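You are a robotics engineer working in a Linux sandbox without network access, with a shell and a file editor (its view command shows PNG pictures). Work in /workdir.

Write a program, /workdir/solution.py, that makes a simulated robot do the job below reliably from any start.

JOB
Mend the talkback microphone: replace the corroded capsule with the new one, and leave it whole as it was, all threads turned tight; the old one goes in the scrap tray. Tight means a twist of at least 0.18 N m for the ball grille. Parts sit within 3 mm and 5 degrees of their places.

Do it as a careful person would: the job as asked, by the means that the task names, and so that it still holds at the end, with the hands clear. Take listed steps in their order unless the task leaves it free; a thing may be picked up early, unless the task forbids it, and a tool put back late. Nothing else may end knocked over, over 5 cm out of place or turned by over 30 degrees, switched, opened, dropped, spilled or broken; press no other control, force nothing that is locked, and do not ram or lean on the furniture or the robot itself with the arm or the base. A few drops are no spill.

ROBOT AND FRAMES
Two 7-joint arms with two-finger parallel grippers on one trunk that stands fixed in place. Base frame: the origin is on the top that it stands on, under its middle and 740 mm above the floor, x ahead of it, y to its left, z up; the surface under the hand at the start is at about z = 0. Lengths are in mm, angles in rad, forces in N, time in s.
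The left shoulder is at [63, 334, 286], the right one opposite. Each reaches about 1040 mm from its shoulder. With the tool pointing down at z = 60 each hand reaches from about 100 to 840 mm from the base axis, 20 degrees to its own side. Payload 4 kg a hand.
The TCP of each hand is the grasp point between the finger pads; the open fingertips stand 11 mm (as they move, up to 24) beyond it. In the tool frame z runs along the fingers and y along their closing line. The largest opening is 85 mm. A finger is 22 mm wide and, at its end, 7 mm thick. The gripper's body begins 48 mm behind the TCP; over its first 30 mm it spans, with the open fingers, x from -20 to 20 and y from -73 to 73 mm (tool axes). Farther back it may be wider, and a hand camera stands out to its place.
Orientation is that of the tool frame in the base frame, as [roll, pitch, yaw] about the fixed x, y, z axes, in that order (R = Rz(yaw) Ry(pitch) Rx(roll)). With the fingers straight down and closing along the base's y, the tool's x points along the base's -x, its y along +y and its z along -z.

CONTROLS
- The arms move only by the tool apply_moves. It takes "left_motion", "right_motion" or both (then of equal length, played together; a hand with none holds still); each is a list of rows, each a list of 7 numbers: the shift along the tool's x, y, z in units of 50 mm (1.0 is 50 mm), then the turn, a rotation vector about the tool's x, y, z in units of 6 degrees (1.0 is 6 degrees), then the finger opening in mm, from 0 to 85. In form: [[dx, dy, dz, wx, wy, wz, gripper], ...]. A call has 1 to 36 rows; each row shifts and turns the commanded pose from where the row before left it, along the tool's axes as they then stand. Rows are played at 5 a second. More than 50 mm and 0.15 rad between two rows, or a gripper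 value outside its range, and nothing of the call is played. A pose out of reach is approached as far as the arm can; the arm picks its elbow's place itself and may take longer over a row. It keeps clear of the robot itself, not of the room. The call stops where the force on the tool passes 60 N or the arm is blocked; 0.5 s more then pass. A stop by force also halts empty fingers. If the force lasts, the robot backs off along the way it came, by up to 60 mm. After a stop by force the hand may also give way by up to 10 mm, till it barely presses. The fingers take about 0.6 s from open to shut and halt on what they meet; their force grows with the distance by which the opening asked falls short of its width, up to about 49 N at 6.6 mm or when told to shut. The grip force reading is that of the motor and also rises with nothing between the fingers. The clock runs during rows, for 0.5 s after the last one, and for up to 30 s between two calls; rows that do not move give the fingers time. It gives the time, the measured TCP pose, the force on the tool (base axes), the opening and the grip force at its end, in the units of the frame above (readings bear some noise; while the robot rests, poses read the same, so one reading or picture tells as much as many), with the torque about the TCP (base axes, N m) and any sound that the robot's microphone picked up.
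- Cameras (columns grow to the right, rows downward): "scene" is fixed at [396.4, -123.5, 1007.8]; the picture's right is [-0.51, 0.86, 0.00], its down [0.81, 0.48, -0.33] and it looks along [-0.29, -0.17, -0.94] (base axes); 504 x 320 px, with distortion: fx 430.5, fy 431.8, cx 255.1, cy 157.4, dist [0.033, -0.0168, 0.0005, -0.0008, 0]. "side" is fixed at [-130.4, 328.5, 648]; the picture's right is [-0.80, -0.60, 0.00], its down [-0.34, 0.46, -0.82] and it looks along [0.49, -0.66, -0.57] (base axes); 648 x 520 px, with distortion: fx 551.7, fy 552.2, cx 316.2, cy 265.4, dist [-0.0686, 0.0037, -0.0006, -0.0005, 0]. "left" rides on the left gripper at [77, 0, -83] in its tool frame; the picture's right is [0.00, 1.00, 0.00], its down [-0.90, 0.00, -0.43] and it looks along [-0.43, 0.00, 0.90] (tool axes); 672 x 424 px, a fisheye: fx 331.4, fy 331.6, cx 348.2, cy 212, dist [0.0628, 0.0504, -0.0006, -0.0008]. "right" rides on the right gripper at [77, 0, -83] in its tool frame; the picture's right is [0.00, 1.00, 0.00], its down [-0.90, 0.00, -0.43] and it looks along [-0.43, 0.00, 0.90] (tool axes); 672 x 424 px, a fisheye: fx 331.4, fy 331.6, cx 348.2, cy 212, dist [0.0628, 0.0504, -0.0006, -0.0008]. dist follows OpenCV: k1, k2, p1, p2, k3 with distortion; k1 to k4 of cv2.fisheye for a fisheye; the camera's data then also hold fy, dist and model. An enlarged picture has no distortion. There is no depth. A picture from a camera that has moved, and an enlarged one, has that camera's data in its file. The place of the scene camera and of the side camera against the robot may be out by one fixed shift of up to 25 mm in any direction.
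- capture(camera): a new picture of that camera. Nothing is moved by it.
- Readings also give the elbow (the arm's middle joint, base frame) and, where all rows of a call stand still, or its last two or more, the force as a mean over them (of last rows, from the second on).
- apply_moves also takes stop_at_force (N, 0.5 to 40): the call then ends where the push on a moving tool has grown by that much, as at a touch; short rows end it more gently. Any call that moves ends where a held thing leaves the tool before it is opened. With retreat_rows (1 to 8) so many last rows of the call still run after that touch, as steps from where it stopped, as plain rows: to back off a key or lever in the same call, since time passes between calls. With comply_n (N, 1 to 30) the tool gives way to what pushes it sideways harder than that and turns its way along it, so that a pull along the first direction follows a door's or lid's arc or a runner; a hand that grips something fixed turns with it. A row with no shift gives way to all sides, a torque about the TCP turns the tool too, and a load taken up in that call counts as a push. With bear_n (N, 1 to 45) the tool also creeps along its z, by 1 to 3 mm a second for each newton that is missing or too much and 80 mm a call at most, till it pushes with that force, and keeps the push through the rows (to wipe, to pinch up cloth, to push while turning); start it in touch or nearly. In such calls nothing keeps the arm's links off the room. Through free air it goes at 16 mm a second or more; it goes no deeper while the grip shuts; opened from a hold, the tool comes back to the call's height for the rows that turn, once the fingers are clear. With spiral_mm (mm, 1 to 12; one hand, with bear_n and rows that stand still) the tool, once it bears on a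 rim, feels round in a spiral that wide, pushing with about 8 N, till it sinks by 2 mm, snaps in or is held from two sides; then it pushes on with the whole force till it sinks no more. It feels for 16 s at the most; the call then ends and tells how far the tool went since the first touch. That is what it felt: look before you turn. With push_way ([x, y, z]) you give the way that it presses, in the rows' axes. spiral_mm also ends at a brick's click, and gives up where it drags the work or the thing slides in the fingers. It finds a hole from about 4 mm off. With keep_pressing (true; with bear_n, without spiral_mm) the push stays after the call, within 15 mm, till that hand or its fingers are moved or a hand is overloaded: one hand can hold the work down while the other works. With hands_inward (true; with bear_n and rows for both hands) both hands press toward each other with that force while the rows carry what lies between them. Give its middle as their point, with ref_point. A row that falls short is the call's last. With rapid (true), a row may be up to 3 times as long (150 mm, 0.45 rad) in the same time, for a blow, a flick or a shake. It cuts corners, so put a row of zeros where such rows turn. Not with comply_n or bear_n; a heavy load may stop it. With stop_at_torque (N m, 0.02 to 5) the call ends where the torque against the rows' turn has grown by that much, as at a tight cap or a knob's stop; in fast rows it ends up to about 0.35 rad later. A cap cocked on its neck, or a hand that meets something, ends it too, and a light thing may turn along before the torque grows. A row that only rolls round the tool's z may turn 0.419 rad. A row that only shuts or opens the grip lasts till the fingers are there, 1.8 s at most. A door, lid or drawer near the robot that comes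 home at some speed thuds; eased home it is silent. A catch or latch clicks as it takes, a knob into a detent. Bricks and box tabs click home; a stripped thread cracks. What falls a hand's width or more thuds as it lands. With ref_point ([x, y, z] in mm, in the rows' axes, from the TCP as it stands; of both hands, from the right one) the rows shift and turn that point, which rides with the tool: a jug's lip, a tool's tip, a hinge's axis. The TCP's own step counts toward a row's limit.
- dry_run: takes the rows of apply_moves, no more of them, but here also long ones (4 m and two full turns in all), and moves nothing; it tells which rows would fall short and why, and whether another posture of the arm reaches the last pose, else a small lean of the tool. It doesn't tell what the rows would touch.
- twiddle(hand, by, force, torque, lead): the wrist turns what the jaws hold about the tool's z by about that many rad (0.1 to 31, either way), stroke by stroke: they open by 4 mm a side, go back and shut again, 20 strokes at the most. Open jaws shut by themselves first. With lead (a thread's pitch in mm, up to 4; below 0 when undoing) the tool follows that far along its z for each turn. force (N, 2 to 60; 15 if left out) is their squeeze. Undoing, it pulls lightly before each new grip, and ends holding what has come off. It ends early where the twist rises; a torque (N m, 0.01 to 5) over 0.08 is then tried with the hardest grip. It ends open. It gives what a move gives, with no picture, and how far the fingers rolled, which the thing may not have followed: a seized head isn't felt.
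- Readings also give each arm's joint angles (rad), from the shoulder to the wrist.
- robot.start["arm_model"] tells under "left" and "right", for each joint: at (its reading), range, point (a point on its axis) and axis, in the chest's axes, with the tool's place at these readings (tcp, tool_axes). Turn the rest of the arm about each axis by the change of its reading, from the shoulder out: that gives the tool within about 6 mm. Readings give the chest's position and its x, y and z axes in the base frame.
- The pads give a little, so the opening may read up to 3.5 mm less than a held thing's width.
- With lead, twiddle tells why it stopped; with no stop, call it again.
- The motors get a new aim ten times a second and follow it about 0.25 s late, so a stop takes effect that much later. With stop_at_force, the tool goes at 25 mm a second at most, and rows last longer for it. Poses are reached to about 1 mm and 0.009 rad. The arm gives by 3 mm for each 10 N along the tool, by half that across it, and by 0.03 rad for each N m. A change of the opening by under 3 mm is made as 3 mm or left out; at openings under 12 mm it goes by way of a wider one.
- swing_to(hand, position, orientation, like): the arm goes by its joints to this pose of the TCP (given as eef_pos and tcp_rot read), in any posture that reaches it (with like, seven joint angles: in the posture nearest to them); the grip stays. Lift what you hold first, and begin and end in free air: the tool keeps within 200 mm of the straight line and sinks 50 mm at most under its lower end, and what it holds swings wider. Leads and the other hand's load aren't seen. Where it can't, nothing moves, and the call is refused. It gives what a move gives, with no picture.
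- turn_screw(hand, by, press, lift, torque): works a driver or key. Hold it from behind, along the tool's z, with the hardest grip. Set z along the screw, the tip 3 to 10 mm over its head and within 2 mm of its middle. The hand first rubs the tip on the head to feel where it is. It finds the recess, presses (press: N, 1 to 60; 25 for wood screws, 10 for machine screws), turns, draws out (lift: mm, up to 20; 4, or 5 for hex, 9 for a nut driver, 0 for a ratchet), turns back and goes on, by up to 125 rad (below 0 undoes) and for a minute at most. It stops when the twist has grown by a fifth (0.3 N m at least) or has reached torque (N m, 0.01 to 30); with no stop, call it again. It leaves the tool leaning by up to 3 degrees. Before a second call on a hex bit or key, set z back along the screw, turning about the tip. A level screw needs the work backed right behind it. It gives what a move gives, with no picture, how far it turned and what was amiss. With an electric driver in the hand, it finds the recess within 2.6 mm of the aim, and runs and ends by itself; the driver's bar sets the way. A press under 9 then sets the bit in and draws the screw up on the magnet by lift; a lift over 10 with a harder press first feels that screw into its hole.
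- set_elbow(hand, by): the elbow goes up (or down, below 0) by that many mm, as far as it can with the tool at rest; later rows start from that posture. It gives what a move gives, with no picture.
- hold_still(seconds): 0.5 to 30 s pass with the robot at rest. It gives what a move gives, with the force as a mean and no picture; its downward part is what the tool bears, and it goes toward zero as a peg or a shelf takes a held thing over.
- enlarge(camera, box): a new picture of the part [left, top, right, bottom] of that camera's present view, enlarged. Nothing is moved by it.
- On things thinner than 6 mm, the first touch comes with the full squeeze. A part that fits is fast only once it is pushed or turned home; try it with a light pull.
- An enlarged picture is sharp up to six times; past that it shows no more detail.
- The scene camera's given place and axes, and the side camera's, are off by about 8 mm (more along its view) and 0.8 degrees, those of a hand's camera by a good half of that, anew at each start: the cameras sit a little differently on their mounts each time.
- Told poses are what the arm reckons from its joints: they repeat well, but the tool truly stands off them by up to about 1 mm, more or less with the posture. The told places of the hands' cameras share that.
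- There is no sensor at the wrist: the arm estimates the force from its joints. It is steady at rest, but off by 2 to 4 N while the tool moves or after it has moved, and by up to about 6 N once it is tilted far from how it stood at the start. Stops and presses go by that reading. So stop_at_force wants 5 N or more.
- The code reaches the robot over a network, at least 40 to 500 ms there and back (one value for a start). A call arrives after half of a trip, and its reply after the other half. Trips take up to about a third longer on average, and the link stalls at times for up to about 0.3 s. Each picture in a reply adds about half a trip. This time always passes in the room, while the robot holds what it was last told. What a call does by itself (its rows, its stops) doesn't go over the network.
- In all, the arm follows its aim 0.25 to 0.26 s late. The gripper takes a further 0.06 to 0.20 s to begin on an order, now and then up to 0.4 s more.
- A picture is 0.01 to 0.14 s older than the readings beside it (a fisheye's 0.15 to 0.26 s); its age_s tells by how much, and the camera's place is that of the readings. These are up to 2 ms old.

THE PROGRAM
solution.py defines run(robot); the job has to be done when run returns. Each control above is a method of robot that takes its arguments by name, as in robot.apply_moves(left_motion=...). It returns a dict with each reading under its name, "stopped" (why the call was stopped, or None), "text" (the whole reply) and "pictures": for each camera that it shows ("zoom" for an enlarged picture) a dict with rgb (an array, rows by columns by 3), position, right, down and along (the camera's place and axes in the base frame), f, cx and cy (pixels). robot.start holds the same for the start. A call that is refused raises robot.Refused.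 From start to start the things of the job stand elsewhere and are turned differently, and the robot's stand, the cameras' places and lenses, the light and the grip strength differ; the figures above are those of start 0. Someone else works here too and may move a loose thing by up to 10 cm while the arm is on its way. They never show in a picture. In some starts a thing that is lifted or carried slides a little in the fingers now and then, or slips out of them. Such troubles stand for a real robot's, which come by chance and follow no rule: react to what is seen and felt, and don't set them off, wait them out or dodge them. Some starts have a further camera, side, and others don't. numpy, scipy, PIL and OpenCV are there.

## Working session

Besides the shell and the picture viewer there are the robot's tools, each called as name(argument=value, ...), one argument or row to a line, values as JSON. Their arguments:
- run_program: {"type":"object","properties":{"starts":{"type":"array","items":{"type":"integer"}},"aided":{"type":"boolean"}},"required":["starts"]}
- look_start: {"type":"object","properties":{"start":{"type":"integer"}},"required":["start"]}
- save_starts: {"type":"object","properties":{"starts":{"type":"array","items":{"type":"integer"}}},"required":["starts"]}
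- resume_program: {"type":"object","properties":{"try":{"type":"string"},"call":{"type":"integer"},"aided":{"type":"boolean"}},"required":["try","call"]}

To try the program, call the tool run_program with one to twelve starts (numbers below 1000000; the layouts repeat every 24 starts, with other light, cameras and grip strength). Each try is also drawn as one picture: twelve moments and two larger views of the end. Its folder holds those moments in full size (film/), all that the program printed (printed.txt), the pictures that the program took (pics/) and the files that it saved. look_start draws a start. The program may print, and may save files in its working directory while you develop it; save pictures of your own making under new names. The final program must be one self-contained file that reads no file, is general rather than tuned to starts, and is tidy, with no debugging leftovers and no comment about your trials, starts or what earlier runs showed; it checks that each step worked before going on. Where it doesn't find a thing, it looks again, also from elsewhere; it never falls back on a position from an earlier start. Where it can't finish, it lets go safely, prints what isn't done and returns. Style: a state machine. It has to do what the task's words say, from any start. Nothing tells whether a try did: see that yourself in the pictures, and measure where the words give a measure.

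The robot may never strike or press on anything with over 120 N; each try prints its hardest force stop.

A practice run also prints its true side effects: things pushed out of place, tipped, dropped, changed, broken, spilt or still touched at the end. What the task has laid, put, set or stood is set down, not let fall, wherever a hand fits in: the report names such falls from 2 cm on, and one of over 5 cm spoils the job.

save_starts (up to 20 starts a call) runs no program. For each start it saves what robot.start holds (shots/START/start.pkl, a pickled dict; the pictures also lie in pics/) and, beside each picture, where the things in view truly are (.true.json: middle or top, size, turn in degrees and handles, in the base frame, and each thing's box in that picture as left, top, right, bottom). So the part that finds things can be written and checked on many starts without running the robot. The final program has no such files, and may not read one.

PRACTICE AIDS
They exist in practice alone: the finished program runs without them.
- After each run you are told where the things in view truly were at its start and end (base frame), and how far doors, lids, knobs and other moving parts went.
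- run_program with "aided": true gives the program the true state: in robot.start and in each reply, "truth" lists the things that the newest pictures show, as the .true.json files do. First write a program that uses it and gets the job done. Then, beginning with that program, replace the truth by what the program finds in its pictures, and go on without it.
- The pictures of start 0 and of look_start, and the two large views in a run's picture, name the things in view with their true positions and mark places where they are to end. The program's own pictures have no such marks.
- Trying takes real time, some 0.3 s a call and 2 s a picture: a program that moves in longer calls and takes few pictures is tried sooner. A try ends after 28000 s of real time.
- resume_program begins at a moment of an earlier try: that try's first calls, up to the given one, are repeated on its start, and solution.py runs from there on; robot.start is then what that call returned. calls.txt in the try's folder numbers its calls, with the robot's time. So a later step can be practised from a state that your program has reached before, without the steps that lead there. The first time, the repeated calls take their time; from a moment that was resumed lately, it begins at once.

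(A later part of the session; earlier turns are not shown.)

```bash
cd /workdir && wc -l src/*.py && cat src/10_head.py src/50_job.py
```

```text
  104 src/10_head.py
  154 src/12_view.py
  107 src/14_shapes.py
  217 src/20_kin.py
  276 src/25_things.py
  249 src/30_arm.py
  574 src/50_job.py
 1681 total
"""Replace the corroded capsule of the talkback microphone.

The hand cameras find the things by fitting their outlines to the pictures, and a state machine
takes the steps. Lengths are in mm, angles in rad and forces in N, in the robot's base frame.
"""
import math
from collections import Counter
from contextlib import suppress
from dataclasses import dataclass
from enum import Enum, auto

import cv2
import numpy as np
from scipy.ndimage import map_coordinates
from scipy.spatial.distance import cdist
from scipy.spatial.transform import Rotation

HANDS = ("left", "right")
UP = np.array([0.0, 0.0, 1.0])
DOWN = np.diag([-1.0, 1.0, -1.0])  # fingers down, closing along y, camera toward the robot
YAWS = np.radians(np.arange(-180, 180, 15))
OPEN, SHUT = 85.0, 0.0
CELL = 2.0  # the grain of a map of the bench
STROKE = 5.0  # the roll of the hand in one grip
ROW_UNITS = np.repeat([50.0, math.radians(6)], 3)  # of the shifts and turns of apply_moves

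# The microphone: its base, the threaded boss with the socket, the middle of the ball grille.
BASE_R, BASE_H = 60.0, 11.0
BOSS_Z, BOSS_R, SOCKET_R = 136.0, 15.0, 7.25
BALL_Z, THREAD_PITCH, THREAD_DEPTH = 156.5, 1.0, 3.0
# The grille: a ball of mesh with a smooth band and a collar. Depths count from the ball's middle.
BALL_R, BAND_R, COLLAR_R, MOUTH_R = 27.0, 26.6, 19.4, 15.6
BAND_TOP, BAND_FOOT, COLLAR_TOP, COLLAR_FOOT = -5.1, 3.1, 18.9, 28.6
# A capsule: a body with a white face in a flat rim at one end and a stub at the other.
CAPSULE_R, BODY_H, STUB_R, STUB_H = 11.5, 26.0, 6.7, 7.0
FACE_R, RIM_R, FACE_OVER_RIM = 9.2, 10.5, 0.25
CAPSULE_H, FACE_Z = BODY_H + STUB_H, BOSS_Z + BODY_H
# What stands round about.
TRAY_SIZE, TRAY_WALL, TRAY_FLOOR, CLUTTER_H = (130.0, 100.0, 25.0), 3.0, 4.0, 14.0
LEAFLET_W, LEAFLET_H, LEAFLET_D, LEAFLET_LEAN = 420.0, 287.0, 145.0, math.radians(20)


class Trouble(Exception):
    """A step did not work out; the state machine looks again and decides."""


def require(condition, otherwise):
    if not condition:
        raise Trouble(otherwise)


def unit(v):
    return v / np.linalg.norm(v, axis=-1, keepdims=True)


def dot(a, b):
    return (a * b).sum(-1, keepdims=True)


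def turn(axis, angle):
    """Rotation matrices about one unit axis, for one angle or an array of them."""
    k = np.cross(np.eye(3), axis)
    angle = np.asarray(angle, float)[..., None, None]
    return np.eye(3) + np.sin(angle) * k + (1 - np.cos(angle)) * (k @ k)


def heading(yaw, tilt=0.0):
    """The level direction of this yaw, turned about y so that x rises by the tilt."""
    return np.stack([np.cos(yaw) * np.cos(tilt), np.sin(yaw), np.cos(yaw) * np.sin(tilt)], -1)


def bearing(axis):
    """The yaw and tilt that give this heading."""
    x, y, z = np.moveaxis(unit(axis), -1, 0)
    return np.stack([np.arctan2(y, np.hypot(x, z)), np.arctan2(z, x)], -1)


def at_height(point, z):
    point = np.asarray(point, float)
    return np.stack(np.broadcast_arrays(point[..., 0], point[..., 1], z), -1)


def apart(a, b):
    """The level distance between points."""
    return np.linalg.norm(a[..., :2] - b[..., :2], axis=-1)


def grid(*ranges):
    return np.stack(np.meshgrid(*ranges, indexing="ij"), -1).reshape(-1, len(ranges))


def around(value, span, step):
    return value + np.arange(-span, span + step / 2, step)


def square(middle, span, step):
    return around(middle[0], span, step), around(middle[1], span, step)


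def leaning(rot, leans, yaws=YAWS[::2]):
    """The orientation at many yaws and leaned to all sides (by degrees); and each one's lean."""
    table = [(lean, side) for lean in np.radians(leans) for side in (YAWS[::3] if lean else [0.0])]
    rots = [turn(heading(side), lean) @ turn(UP, yaws) @ rot for lean, side in table]
    return np.concatenate(rots), np.repeat(np.array(table)[:, 0], len(yaws))


# ---------------------------------------------------------------- the job

class State(Enum):
    SURVEY = auto()
    CALIBRATE = auto()
    INSPECT = auto()
    UNSCREW = auto()
    PUT_ASIDE = auto()
    PULL = auto()
    FETCH_OLD = auto()
    SCRAP = auto()
    FETCH_NEW = auto()
    INSERT = auto()
    PRESS = auto()
    FETCH_GRILLE = auto()
    COVER = auto()
    TIGHTEN = auto()
    RECOVER = auto()
    GIVE_UP = auto()
    FINISH = auto()


class Workplace:
    """Both arms at the bench, and the moves that several steps of the job share."""

    def __init__(self, robot):
        readings = dict(robot.start)
        self.arms = [Arm(robot, name, readings) for name in HANDS]
        self.arms[0].other, self.arms[1].other = self.arms[::-1]
        self.arm = self.arms[0]  # the one at work
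        self.bench = Bench()
        self.doubt = 0  # how much chance is mixed into the choice of ways, after repeated failures

    def ways(self, arms, start, pos, rot, cost=0.0, target=None, hand=None):
        """The free approaches of these arms, the best first; the arm at work is preferred."""
        obstacles = self.bench.obstacles(target)
        return ranked(way for arm in arms for way in arm.approaches(
            start, pos, rot, obstacles, arm.hand() if hand is None else hand,
            cost + 1.5 * (arm is not self.arm) + self.doubt * arm.rng.random(len(rot))))

    def go(self, ways, opening=None, alone=True):
        """Take the first approach that can be swung to; alone, the other arm is parked first."""
        obstacles = self.bench.obstacles()
        for way in ways[:10]:
            if alone:
                self.park(way.arm.other)
            if opening not in (None, way.arm.opening):
                way.arm.grip(opening)
            if way.arm.travel(way, obstacles):
                self.arm = way.arm if alone else self.arm
                return way
        raise Trouble("no free way leads there")

    def park(self, arm):
        if not arm.parked:
            place = np.array([130, 680 * arm.side, 430])
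            self.go(self.ways([arm], place, place, turn(UP, YAWS) @ DOWN), alone=False)
            arm.parked = True

    def over_mic(self, arms, high, low):
        """Hover over the microphone, with room to come down and to roll the hand either way.

        The elbow swings aside as the hand rolls, and least so on a stretched arm.
        """
        mic = self.bench.mic
        ways = self.ways(arms, mic + high * UP, mic + low * UP, turn(UP, YAWS) @ DOWN,
                         target="mic", hand=spun(hand_balls(OPEN)))
        ways.sort(key=lambda way: way.score + 3 * way.posture[3] + 3 * abs(way.posture[6]))
        return self.go(ways, OPEN).arm

    def onto_mic(self, arm, hold, height, lift):
        """Approaches that bring the held part down upright, its middle to this height."""
        rot = turn(UP, YAWS) @ hold.orientation(upright=True)
        pos = self.bench.mic + height * UP - rot @ hold.middle
        return self.ways([arm], pos + lift * UP, pos, rot, target="mic",
                         hand=hand_balls(hold.opening))

    def see_base(self, views):
        """Set the microphone's place right by its base; tell whether that is still there."""
        guesses = grid(*square(self.bench.mic, 12, 2))
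        place, score = fit(views, base_outline, guesses, 2.0, 5)
        if score > 0.35:
            self.bench.mic = at_height(place + self.arm.lean, 0)
        return score > 0.35

    def lookouts(self, point, height):
        """Hover over a place twice, with the camera on two sides of it; yield the arm there."""
        yaw, ahead, aside = grid(YAWS, (0, -70), (0, -90, 90)).T
        rot, offsets = turn(UP, yaw) @ DOWN, np.column_stack([ahead, aside, 0 * yaw])
        pos = at_height(point, height) + (rot @ offsets[..., None])[..., 0]
        cost = np.linalg.norm(offsets, axis=1) / 60
        for _ in range(2):
            way = self.go(self.ways(self.arms, pos, pos, rot, cost, hand=hand_balls(OPEN)), OPEN)
            yield way.arm
            cost = cost + 2 * np.maximum(rot[:, :, 0] @ way.rot[:, 0], -0.6)

    def study(self, part, near):
        """Measure the part from two sides, if it lies near this place."""
        close, wide, span = [], [], 24
        part.pose = None
        for arm in self.lookouts(near, 250):
            wide.append(arm.look())
            close.append(arm.zoom(near, 2 * (span + part.SIZE) + 25))
            self.bench.update(wide)
            if not part.discover(close, near, span, self.bench.floors(near)):
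                part.pose = None
                return False
            near, span = part.middle, 8
        return True

    def locate(self, part):
        """Find the part: where it was, where the last views suggest, then all over the bench."""
        if part.pose is not None and self.study(part, part.middle):
            return
        tried = np.zeros((0, 3))
        for aside in (None, 0, 250, -250, 500, -500):
            if aside is not None:
                place = np.array([200, self.bench.mic[1] + aside])
                self.bench.update([arm.look() for arm in self.lookouts(place, 380)])
            fresh = [near for near in self.bench.sightings(part) if (apart(tried, near) > 25).all()]
            for near in fresh[:2]:
                if (apart(tried, near) > 25).all() and self.study(part, near):
                    return
                tried = np.vstack([tried, near])
        raise Trouble(f"the {part.name} is not in sight")

    def confirm(self, part):
        """Check from the hand, as it closes in, that the part is still in its place."""
        view = self.arm.zoom(part.middle, 2 * part.SIZE + 45)
        require(part.measure([view], part.nearby(6), least=0.35),
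                f"the {part.name} is no longer in its place")

    def grasps(self, part, pitches, end_on=False, cramped=False):
        part.end_on, part.cramped = end_on, cramped
        pos, rot, cost = part.grasps(pitches)
        return self.ways(self.arms, pos - 80 * rot[:, :, 2], pos, rot,
                         cost + 2 * end_on + 3 * cramped, part, hand_balls(part.opening))

    def any_grasps(self, capsule):
        """The best of the grasps across the capsule or by its ends, with much room or little."""
        inverted = capsule is self.bench.new and capsule.axis[2] > 0.7
        pitches = (-50, -55) if inverted else range(-40, 41, 10)
        choices = [(self.grasps(capsule, pitches, end_on, cramped), end_on, cramped)
                   for end_on in [False, True][:2 - capsule.standing] for cramped in (False, True)]
        ways, capsule.end_on, capsule.cramped = min(
            choices, key=lambda choice: choice[0][0].score if choice[0] else math.inf)
        return ways

    def pick_up(self, part, ways):
        way, expected = self.go(ways, part.opening), part.middle
        self.confirm(part)
        shift = at_height(part.middle - expected, 0)
        self.arm.glide(way.start + shift, way.rot)
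        self.arm.creep(way.pos + shift, way.rot)
        self.confirm(part)
        self.arm.clasp(part)
        self.arm.take(part)
        self.arm.withdraw()

    def set_down(self, way):
        """Lower the held part until it rests, and only then let go."""
        self.arm.creep(way.pos + 18 * UP)
        require(self.arm.touch_down(30), "the part came to rest on nothing")
        self.arm.release()
        self.arm.withdraw()

    def feel_in(self, aim, depth):
        """Lower the held part into the seat whose rim is at the aim, trying along a spiral."""
        arm = self.arm
        arm.creep(aim + 8 * UP)
        for step in range(25):
            arm.settle(aim + 0.75 * math.sqrt(step) * heading(2.4 * step) + 4 * UP)
            require(arm.touch_down(depth + 10), "the part met no seat")
            sunk = aim[2] - arm.pos[2]
            if sunk > depth / 2:
                return
            require(sunk > -3, "the part met something above its seat")
            arm.lift(sunk + 4)
        raise Trouble("the part does not go into its seat")


class Job(Workplace):
    """The state machine. Each state has the method of its name, which gives the next state."""

    GOALS = {State.SCRAP: "the corroded capsule is not in the scrap tray",
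             State.PRESS: "the new capsule is not seated",
             State.TIGHTEN: "the ball grille is not screwed tight over the new capsule"}

    def __init__(self, robot):
        super().__init__(robot)
        self.done, self.visits, self.failures = set(), Counter(), Counter()
        self.failed = None
        self.to_turn = 0.0  # how far the grille is known to run free on its thread

    def run(self):
        state = State.SURVEY
        while state is not None:
            self.visits[state] += 1
            try:
                state = getattr(self, state.name.lower())()
            except Trouble as trouble:
                print(f"{state.name}: {trouble}")
                self.failed = state
                self.failures[state] += 1
                state = State.RECOVER
            spent = self.failures[self.failed] > 6 or self.visits.total() > 120
            if spent and state not in (None, State.GIVE_UP):
                state = State.GIVE_UP

    def survey(self):
        """Find the fixed things roughly, from higher than anything on the bench."""
        lookouts = ((210, 200, 430), (220, 380, 420), (230, 130, 480))
        lookout = lookouts[self.failures[State.SURVEY] % len(lookouts)]
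        for arm in self.arms:
            arm.lift(max(0, 350 - arm.pos[2]), 40)
        for arm in sorted(self.arms, key=lambda arm: -abs(arm.pos[1])):
            place = np.multiply(lookout, (1, arm.side, 1.0))
            ways = arm.approaches(place, place, DOWN[None], [unexplored], arm.hand())
            any(arm.travel(way, [unexplored]) for way in ways[:4])
        self.bench.update([arm.look() for arm in self.arms])
        self.bench.find_mic()
        self.bench.views.sort(key=lambda view: apart(view.eye, self.bench.mic))
        self.bench.find_leaflet()
        return State.CALIBRATE

    def calibrate(self):
        """Learn how each hand's camera sits, from three sides of the whole microphone."""
        bench = self.bench
        for arm in sorted(self.arms, key=lambda arm: apart(arm.kin.shoulder, bench.mic)):
            if arm.calibrated:
                continue
            self.over_mic([arm], 300, 210)
            close, wide = [], []
            for wrist, height in ((-2.2, 300), (2.2, 260), (0, 210)):
                arm.roll(wrist)
                arm.glide(bench.mic + height * UP)
                wide.append(arm.look().picture)
                close.append(arm.zoom(bench.mic + 90 * UP, 185))
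            arm.withdraw()
            spread = np.repeat([10, 0.5, 4, 0.005], [2, 2, 3, 3])
            found = refine(close, mount_outline, np.append(bench.mic[:2], np.zeros(8)), 20, spread)
            require(agreement(close, mount_outline, found[None], 0.8)[0] > 0.5,
< truncated lines 358-366 >
...what is on it, and choose the next step by that."""
        bench, grille = self.bench, self.bench.grille
        arm = self.over_mic(self.arms, 235, BALL_Z)
        wide, bases, tops = [], [], []
        for wrist in (-1.5, 1.5):
            arm.roll(wrist)
            arm.glide(bench.mic + 235 * UP)
            wide.append(arm.look())
            bases.append(arm.zoom(bench.mic + BASE_H * UP, 155))
            tops.append(arm.zoom(bench.mic + BALL_Z * UP, 85))
        bench.update(wide)
        if not self.see_base(bases):
            bench.find_mic()
            return State.INSPECT
        xs, ys = square(bench.mic, 6, 1.5)
        if grille.pose is None or grille.middle[2] > BOSS_Z:
            guesses = grille.guesses(xs, ys, BOSS_Z + np.arange(-10, 12, 2))
            if grille.measure(tops, guesses, (5, 5, 2, 0.001, 0.001)):
                if State.PRESS not in self.done or grille.middle[2] > BALL_Z + THREAD_DEPTH + 2.5:
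                    return State.UNSCREW
                if State.TIGHTEN in self.done and grille.middle[2] < BALL_Z + 1.2:
                    return State.FINISH
                return State.TIGHTEN
            grille.pose = None
            self.locate(grille)
            return State.INSPECT
        empty = fit(tops, socket_outline, grid(xs, ys, [BOSS_Z]), 1.0, [5, 5, 0.01])[1] > 0.7
        bench.mic_top = bench.new.balls((FACE_Z - CAPSULE_H / 2) * UP, -UP)[3 * empty:]
        if empty:
            self.done = (self.done | {State.PULL}) - {State.INSERT, State.PRESS}
        if State.PULL not in self.done:
            return State.PULL
        if State.SCRAP not in self.done and self.failures[State.FETCH_OLD] < 3:
            return State.FETCH_OLD
        if State.INSERT not in self.done:
            if not empty:
                bench.new.put(bench.mic + FACE_Z * UP, -UP)
            return State.FETCH_NEW
        return State.FETCH_GRILLE if State.PRESS in self.done else State.PRESS

    def strokes(self, wrist):
        """Grip the ball on the microphone again and again from this roll, centred each time."""
        arm, grille = self.arm, self.bench.grille
        arm.glide(at_height(grille.middle, arm.pos[2]))
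        for _ in range(8):
            arm.roll(wrist)
            arm.creep(grille.middle + grille.DEPTH * UP)
            self.confirm(grille)
            arm.settle(grille.middle + grille.DEPTH * UP)
            arm.clasp(grille)
            yield
            grille.pose[2] -= (arm.wrist - wrist) * THREAD_PITCH / math.tau
            arm.grip(OPEN)
        raise Trouble("the ball grille turns without end")

    def lifts_off(self):
        """Pull lightly; tell whether the grip comes along freely."""
        height = self.arm.pos[2]
        if self.arm.nudge(5) > -8 and self.arm.pos[2] > height + 2.5:
            return True
        self.arm.nudge(-5)
        return False

    def unscrew(self):
        """Undo the grille, bearing on it at first so that the base does not turn along."""
        arm, grille = self.arm, self.bench.grille
        for _ in self.strokes(STROKE / 2):
            press = 6 if grille.middle[2] < BALL_Z + THREAD_DEPTH / 2 else 0
            if not press and self.lifts_off():
                break
            arm.lift(-press, 1)
            arm.roll(-STROKE / 2, THREAD_PITCH)
            arm.lift(press, 1)
            if self.lifts_off():
                break
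        grille.put(arm.pos - grille.DEPTH * UP, -UP)
        arm.take(grille)
        arm.withdraw()
        return State.COVER if State.PRESS in self.done else State.PUT_ASIDE

    def put_aside(self):
        """Set the held part on a bare spot; the new capsule so that it can be taken to fit."""
        arm, part = self.arm, self.arm.hold.part
        spots, cost = self.bench.free_spots(part, [one.kin.column for one in self.arms])
        rot = np.tile(turn(UP, YAWS[::2]) @ arm.hold.orientation(), (len(spots), 1, 1))
        axes = rot @ arm.hold.axis
        middles = np.repeat(spots, 12, 0) + part.rest(axes[0]) * UP
        pos = middles - rot @ arm.hold.middle
        hand = np.vstack([arm.hand(), hand_balls(arm.hold.opening)])
        ways = self.ways([arm], pos + 90 * UP, pos, rot, np.repeat(cost, 12), hand=hand)
        if part is self.bench.new:
            for index in list(dict.fromkeys(way.index for way in ways))[:25]:
                part.put(middles[index], axes[index])
                if self.grasps_to_insert():
                    ways.sort(key=lambda way: way.index != index)
                    break
            part.pose = None
        self.set_down(self.go(ways))
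        return State.INSPECT

    def tug(self, most):
        """Pull upward a little at a time; tell whether the load came free before it lifted all."""
        arm = self.arm
        height, unloaded = arm.pos[2], arm.nudge(0)
        for step in range(1, 30):
            pull, rise = unloaded - arm.nudge(1), arm.pos[2] - height
            if rise > 3 and pull < 7:
                return True
            if rise > 2 and pull > 10 or pull > most:
                break
        arm.nudge(-step)
        return False

    def hold_base_down(self):
        """The other hand straddles the stem and presses on the base."""
        helper, mic, opening = self.arm.other, self.bench.mic, 70.0
        yaw, pitch = grid(YAWS, np.radians([35, 40, 45, 50, -60, -65, -70])).T
        rot = turn(UP, yaw) @ turn(np.eye(3)[1], -pitch) @ DOWN
        tips = np.column_stack([11 * np.sign(pitch), 0 * yaw, 0 * yaw + finger_reach(opening)])
        pos = mic + (BASE_H + 14) * UP - (rot @ tips[..., None])[..., 0]
        obstacles = [*self.bench.obstacles("mic"), self.arm.body()]
        ways = helper.approaches(pos - 80 * rot[:, :, 2], pos, rot, obstacles, hand_balls(opening))
        way = self.go(ways, opening, alone=False)
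        helper.creep(way.pos, way.rot)
        require(helper.touch_down(22), "the base is not where it was seen")
        unloaded = helper.nudge(1)
        require(any(helper.nudge(-1) > unloaded + 20 for _ in range(20)), "the base gives way")

    def pull(self):
        """Pull the corroded capsule off; if the microphone lifts with it, hold that down."""
        arm, old = self.arm, self.bench.old
        old.put(self.bench.mic + (FACE_Z - CAPSULE_H / 2) * UP, -UP)
        arm.grip(50)
        arm.creep(self.bench.mic + (FACE_Z + 1) * UP)
        arm.settle(self.bench.mic + (FACE_Z + 1) * UP)
        arm.clasp(old)
        hold, old.pose = Hold.of(old, arm.pos, arm.rot), None
        if not self.tug(20):
            self.hold_base_down()
            require(self.tug(48), "the corroded capsule does not come off")
        arm.hold = hold
        arm.withdraw()
        arm.other.withdraw()
        return State.SCRAP

    def fetch_old(self):
        old = self.bench.old
        self.locate(old)
        if self.bench.in_tray(old.middle):
            self.done.add(State.SCRAP)
            return State.INSPECT
        self.pick_up(old, self.any_grasps(old))
        return State.SCRAP

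    def scrap(self):
        """Set the corroded capsule down in the tray; FETCH_OLD then checks that it lies there."""
        arm, bench = self.arm, self.bench
        rot, lean = leaning(arm.hold.orientation(), (0, 12, 24))
        aim = at_height(bench.tray, TRAY_FLOOR + bench.old.rest(rot[0] @ arm.hold.axis))
        pos = aim - rot @ arm.hold.middle
        way = self.go(self.ways([arm], pos + 150 * UP, pos, rot, 6 * lean,
                                hand=hand_balls(arm.hold.opening)))
        bench.update([arm.look()])
        if apart(aim, bench.tray) > 12:
            return State.SCRAP
        self.set_down(way)
        return State.FETCH_OLD

    def grasps_to_insert(self):
        """The good grasps of the new capsule with which it can go straight into the socket."""
        new, onward, ways = self.bench.new, {}, []
        for way in self.grasps(new, (0, 10, 20, 30)):
            hold = Hold.of(new, way.pos, way.rot)
            tilt = round(math.degrees(math.acos(hold.axis[2])) / 10)
            if hold.axis[0] > 0.1 or tilt > 9:
                continue
            if (way.arm, tilt) not in onward:
                ends = self.onto_mic(way.arm, hold, FACE_Z - CAPSULE_H / 2, 45)
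                onward[way.arm, tilt] = np.array([[end.score, *end.posture] for end in ends])
            ends = onward[way.arm, tilt].reshape(-1, 8)
            way.score += 0.25 * np.abs(ends - [0, *way.posture]).sum(1).min(initial=math.inf)
            ways.append(way)
        return ranked(way for way in ways if way.score < 11)

    def fetch_new(self):
        new = self.bench.new
        self.locate(new)
        ways = self.grasps_to_insert()
        if ways:
            self.pick_up(new, ways)
            return State.INSERT
        self.pick_up(new, self.any_grasps(new))
        return State.PUT_ASIDE

    def insert(self):
        """Line the stub up with the socket, as one camera sees both, and lower it in."""
        arm, hold, mic = self.arm, self.arm.hold, self.bench.mic
        way = self.go(self.onto_mic(arm, hold, FACE_Z - CAPSULE_H / 2, 45))
        arm.settle(way.start, way.rot)
        x, _, z = face = hold.middle - CAPSULE_H / 2 * hold.axis
        guesses = grid(around(x, 12, 0.5), around(0, 1, 0.5), around(z, 12, 0.5),
                       [0], [math.atan2(hold.axis[2], hold.axis[0])])
        view = arm.zoom(arm.pos + arm.rot @ face, 55)
        face, score = fit([view], face_outline(arm.pos, arm.rot), guesses, 0.35,
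                          [5, 1, 5, 0.001, 0.001], 5)
        require(score > 0.35, "the capsule sits askew in the fingers")
        hold.middle = face[:3] + CAPSULE_H / 2 * hold.axis
        socket, score = fit([arm.zoom(mic + BOSS_Z * UP, 60)], socket_outline,
                            grid(*square(mic, 12, 1), [BOSS_Z]), 1.0, [5, 5, 0.01])
        require(score > 0.35, "the socket is not in sight")
        self.feel_in(socket - arm.rot @ (face[:3] + CAPSULE_H * hold.axis), STUB_H - 1)
        self.done.add(State.INSERT)
        arm.sounds = ""
        arm.release()
        arm.glide(arm.pos - 45 * arm.rot[:, 2] + 5 * UP, step=10)
        arm.lift(40)
        self.bench.mic_top = hold.part.balls((FACE_Z - CAPSULE_H / 2) * UP, -UP)
        return State.INSPECT

    def press(self):
        """Press the new capsule home with the shut fingers, till it snaps or the push is ample."""
        arm = self.arm
        on_face = self.bench.mic + (FACE_Z + finger_reach(SHUT)) * UP
        arm.grip(SHUT)
        arm.creep(on_face + 12 * UP)
        arm.settle(on_face + 10 * UP)
        if not arm.touch_down(16) or abs(arm.pos[2] - on_face[2]) > 3:
            self.done.discard(State.INSERT)
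            raise Trouble("the new capsule does not stand in the socket")
        require(any(arm.nudge(-1) > 50 or "snap" in arm.sounds for _ in range(30)),
                "the new capsule gives way")
        arm.withdraw()
        self.done.add(State.PRESS)
        return State.FETCH_GRILLE

    def fetch_grille(self):
        grille = self.bench.grille
        self.locate(grille)
        onward = State.COVER if grille.upright else State.PUT_ASIDE
        self.pick_up(grille, self.grasps(grille, (-60, -55, -50, *range(-40, 41, 10))))
        return onward

    def cover(self):
        """Set the grille over the new capsule, down onto its thread."""
        arm, bench, hold = self.arm, self.bench, self.arm.hold
        on_boss = BOSS_Z + COLLAR_FOOT
        way = self.go(self.onto_mic(arm, hold, on_boss, 60))
        arm.settle(way.start, way.rot)
        require(self.see_base([arm.zoom(bench.mic + BASE_H * UP, 155)]),
                "the microphone is no longer in its place")
        x, _, z = hold.middle
        slid = grid(around(x, 8, 0.5), around(0, 0.5, 0.5), around(z + 3, 9, 0.5)) @ arm.rot.T
        guesses = np.column_stack([arm.pos + slid, np.tile(bearing(-UP), (len(slid), 1))])
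        pose, score = fit([arm.zoom(arm.pos + arm.rot @ hold.middle, 85)], grille_outline, guesses,
                          0.6, (1, 1, 1, 0.001, 0.001))
        require(score > 0.3, "the ball grille sits askew in the fingers")
        hold.middle = (pose[:3] - arm.pos) @ arm.rot
        self.feel_in(bench.mic + on_boss * UP - arm.rot @ hold.middle, 5)
        arm.release()
        arm.withdraw()
        bench.mic_top = bench.grille.balls((BALL_Z + THREAD_DEPTH) * UP, -UP)
        self.to_turn = THREAD_DEPTH / THREAD_PITCH * math.tau
        return State.INSPECT

    def tighten(self):
        """Screw the grille down, slowly near the end, until the twist stays high."""
        arm, running = self.arm, []

        def screw(angle):
            self.to_turn -= angle
            return arm.roll(arm.wrist + angle, THREAD_PITCH)

        for _ in self.strokes(-STROKE / 2):
            arm.lift(-4, 1)
            while arm.wrist < STROKE / 2 - 0.4:
                twist = screw(1.0 if self.to_turn > 3 else 0.15)
                if len(running) < 3 or twist < np.median(running) + 0.2:
                    running.append(twist)
                elif np.mean([screw(0.03) for _ in range(4)]) > np.median(running) + 0.3:
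                    arm.grip(OPEN)
                    arm.withdraw()
                    self.done.add(State.TIGHTEN)
                    return State.INSPECT
            arm.lift(4, 1)

    def recover(self):
        """Let go of what is not carried, draw back, and begin again from what can be seen."""
        self.doubt = min(self.failures[self.failed] - 1, 3)
        for arm in (self.arm, self.arm.other):
            with suppress(Trouble):
                arm.call("hold_still", seconds=3)
            arm.hold = arm.hold if arm.holding() else None
            if arm.hold is None and arm.opening == SHUT and arm.width > 5:
                arm.grip(min(arm.width + 18, OPEN))
            arm.withdraw()
        if self.arm.hold is not None:
            again = self.failed is not State.RECOVER and self.failures[self.failed] % 2
            carried = (State.SCRAP, State.INSERT, State.COVER)
            return self.failed if again and self.failed in carried else State.PUT_ASIDE
        return State.INSPECT if all(arm.calibrated for arm in self.arms) else State.SURVEY

    def give_up(self):
        """Set down whatever is held, straight below the hand, and tell what is not done."""
        for arm in self.arms:
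            with suppress(Trouble):
                if arm.holding():
                    arm.touch_down(arm.pos[2])
                    arm.release()
                    arm.lift(100)
        return self.finish()

    def finish(self):
        for arm in self.arms:
            with suppress(Trouble):
                if self.bench.leaflet is not None:
                    self.park(arm)
        missing = [text for state, text in self.GOALS.items() if state not in self.done]
        print("Not done: " + "; ".join(missing) if missing else "The microphone is mended.")


def run(robot):
    Job(robot).run()
```

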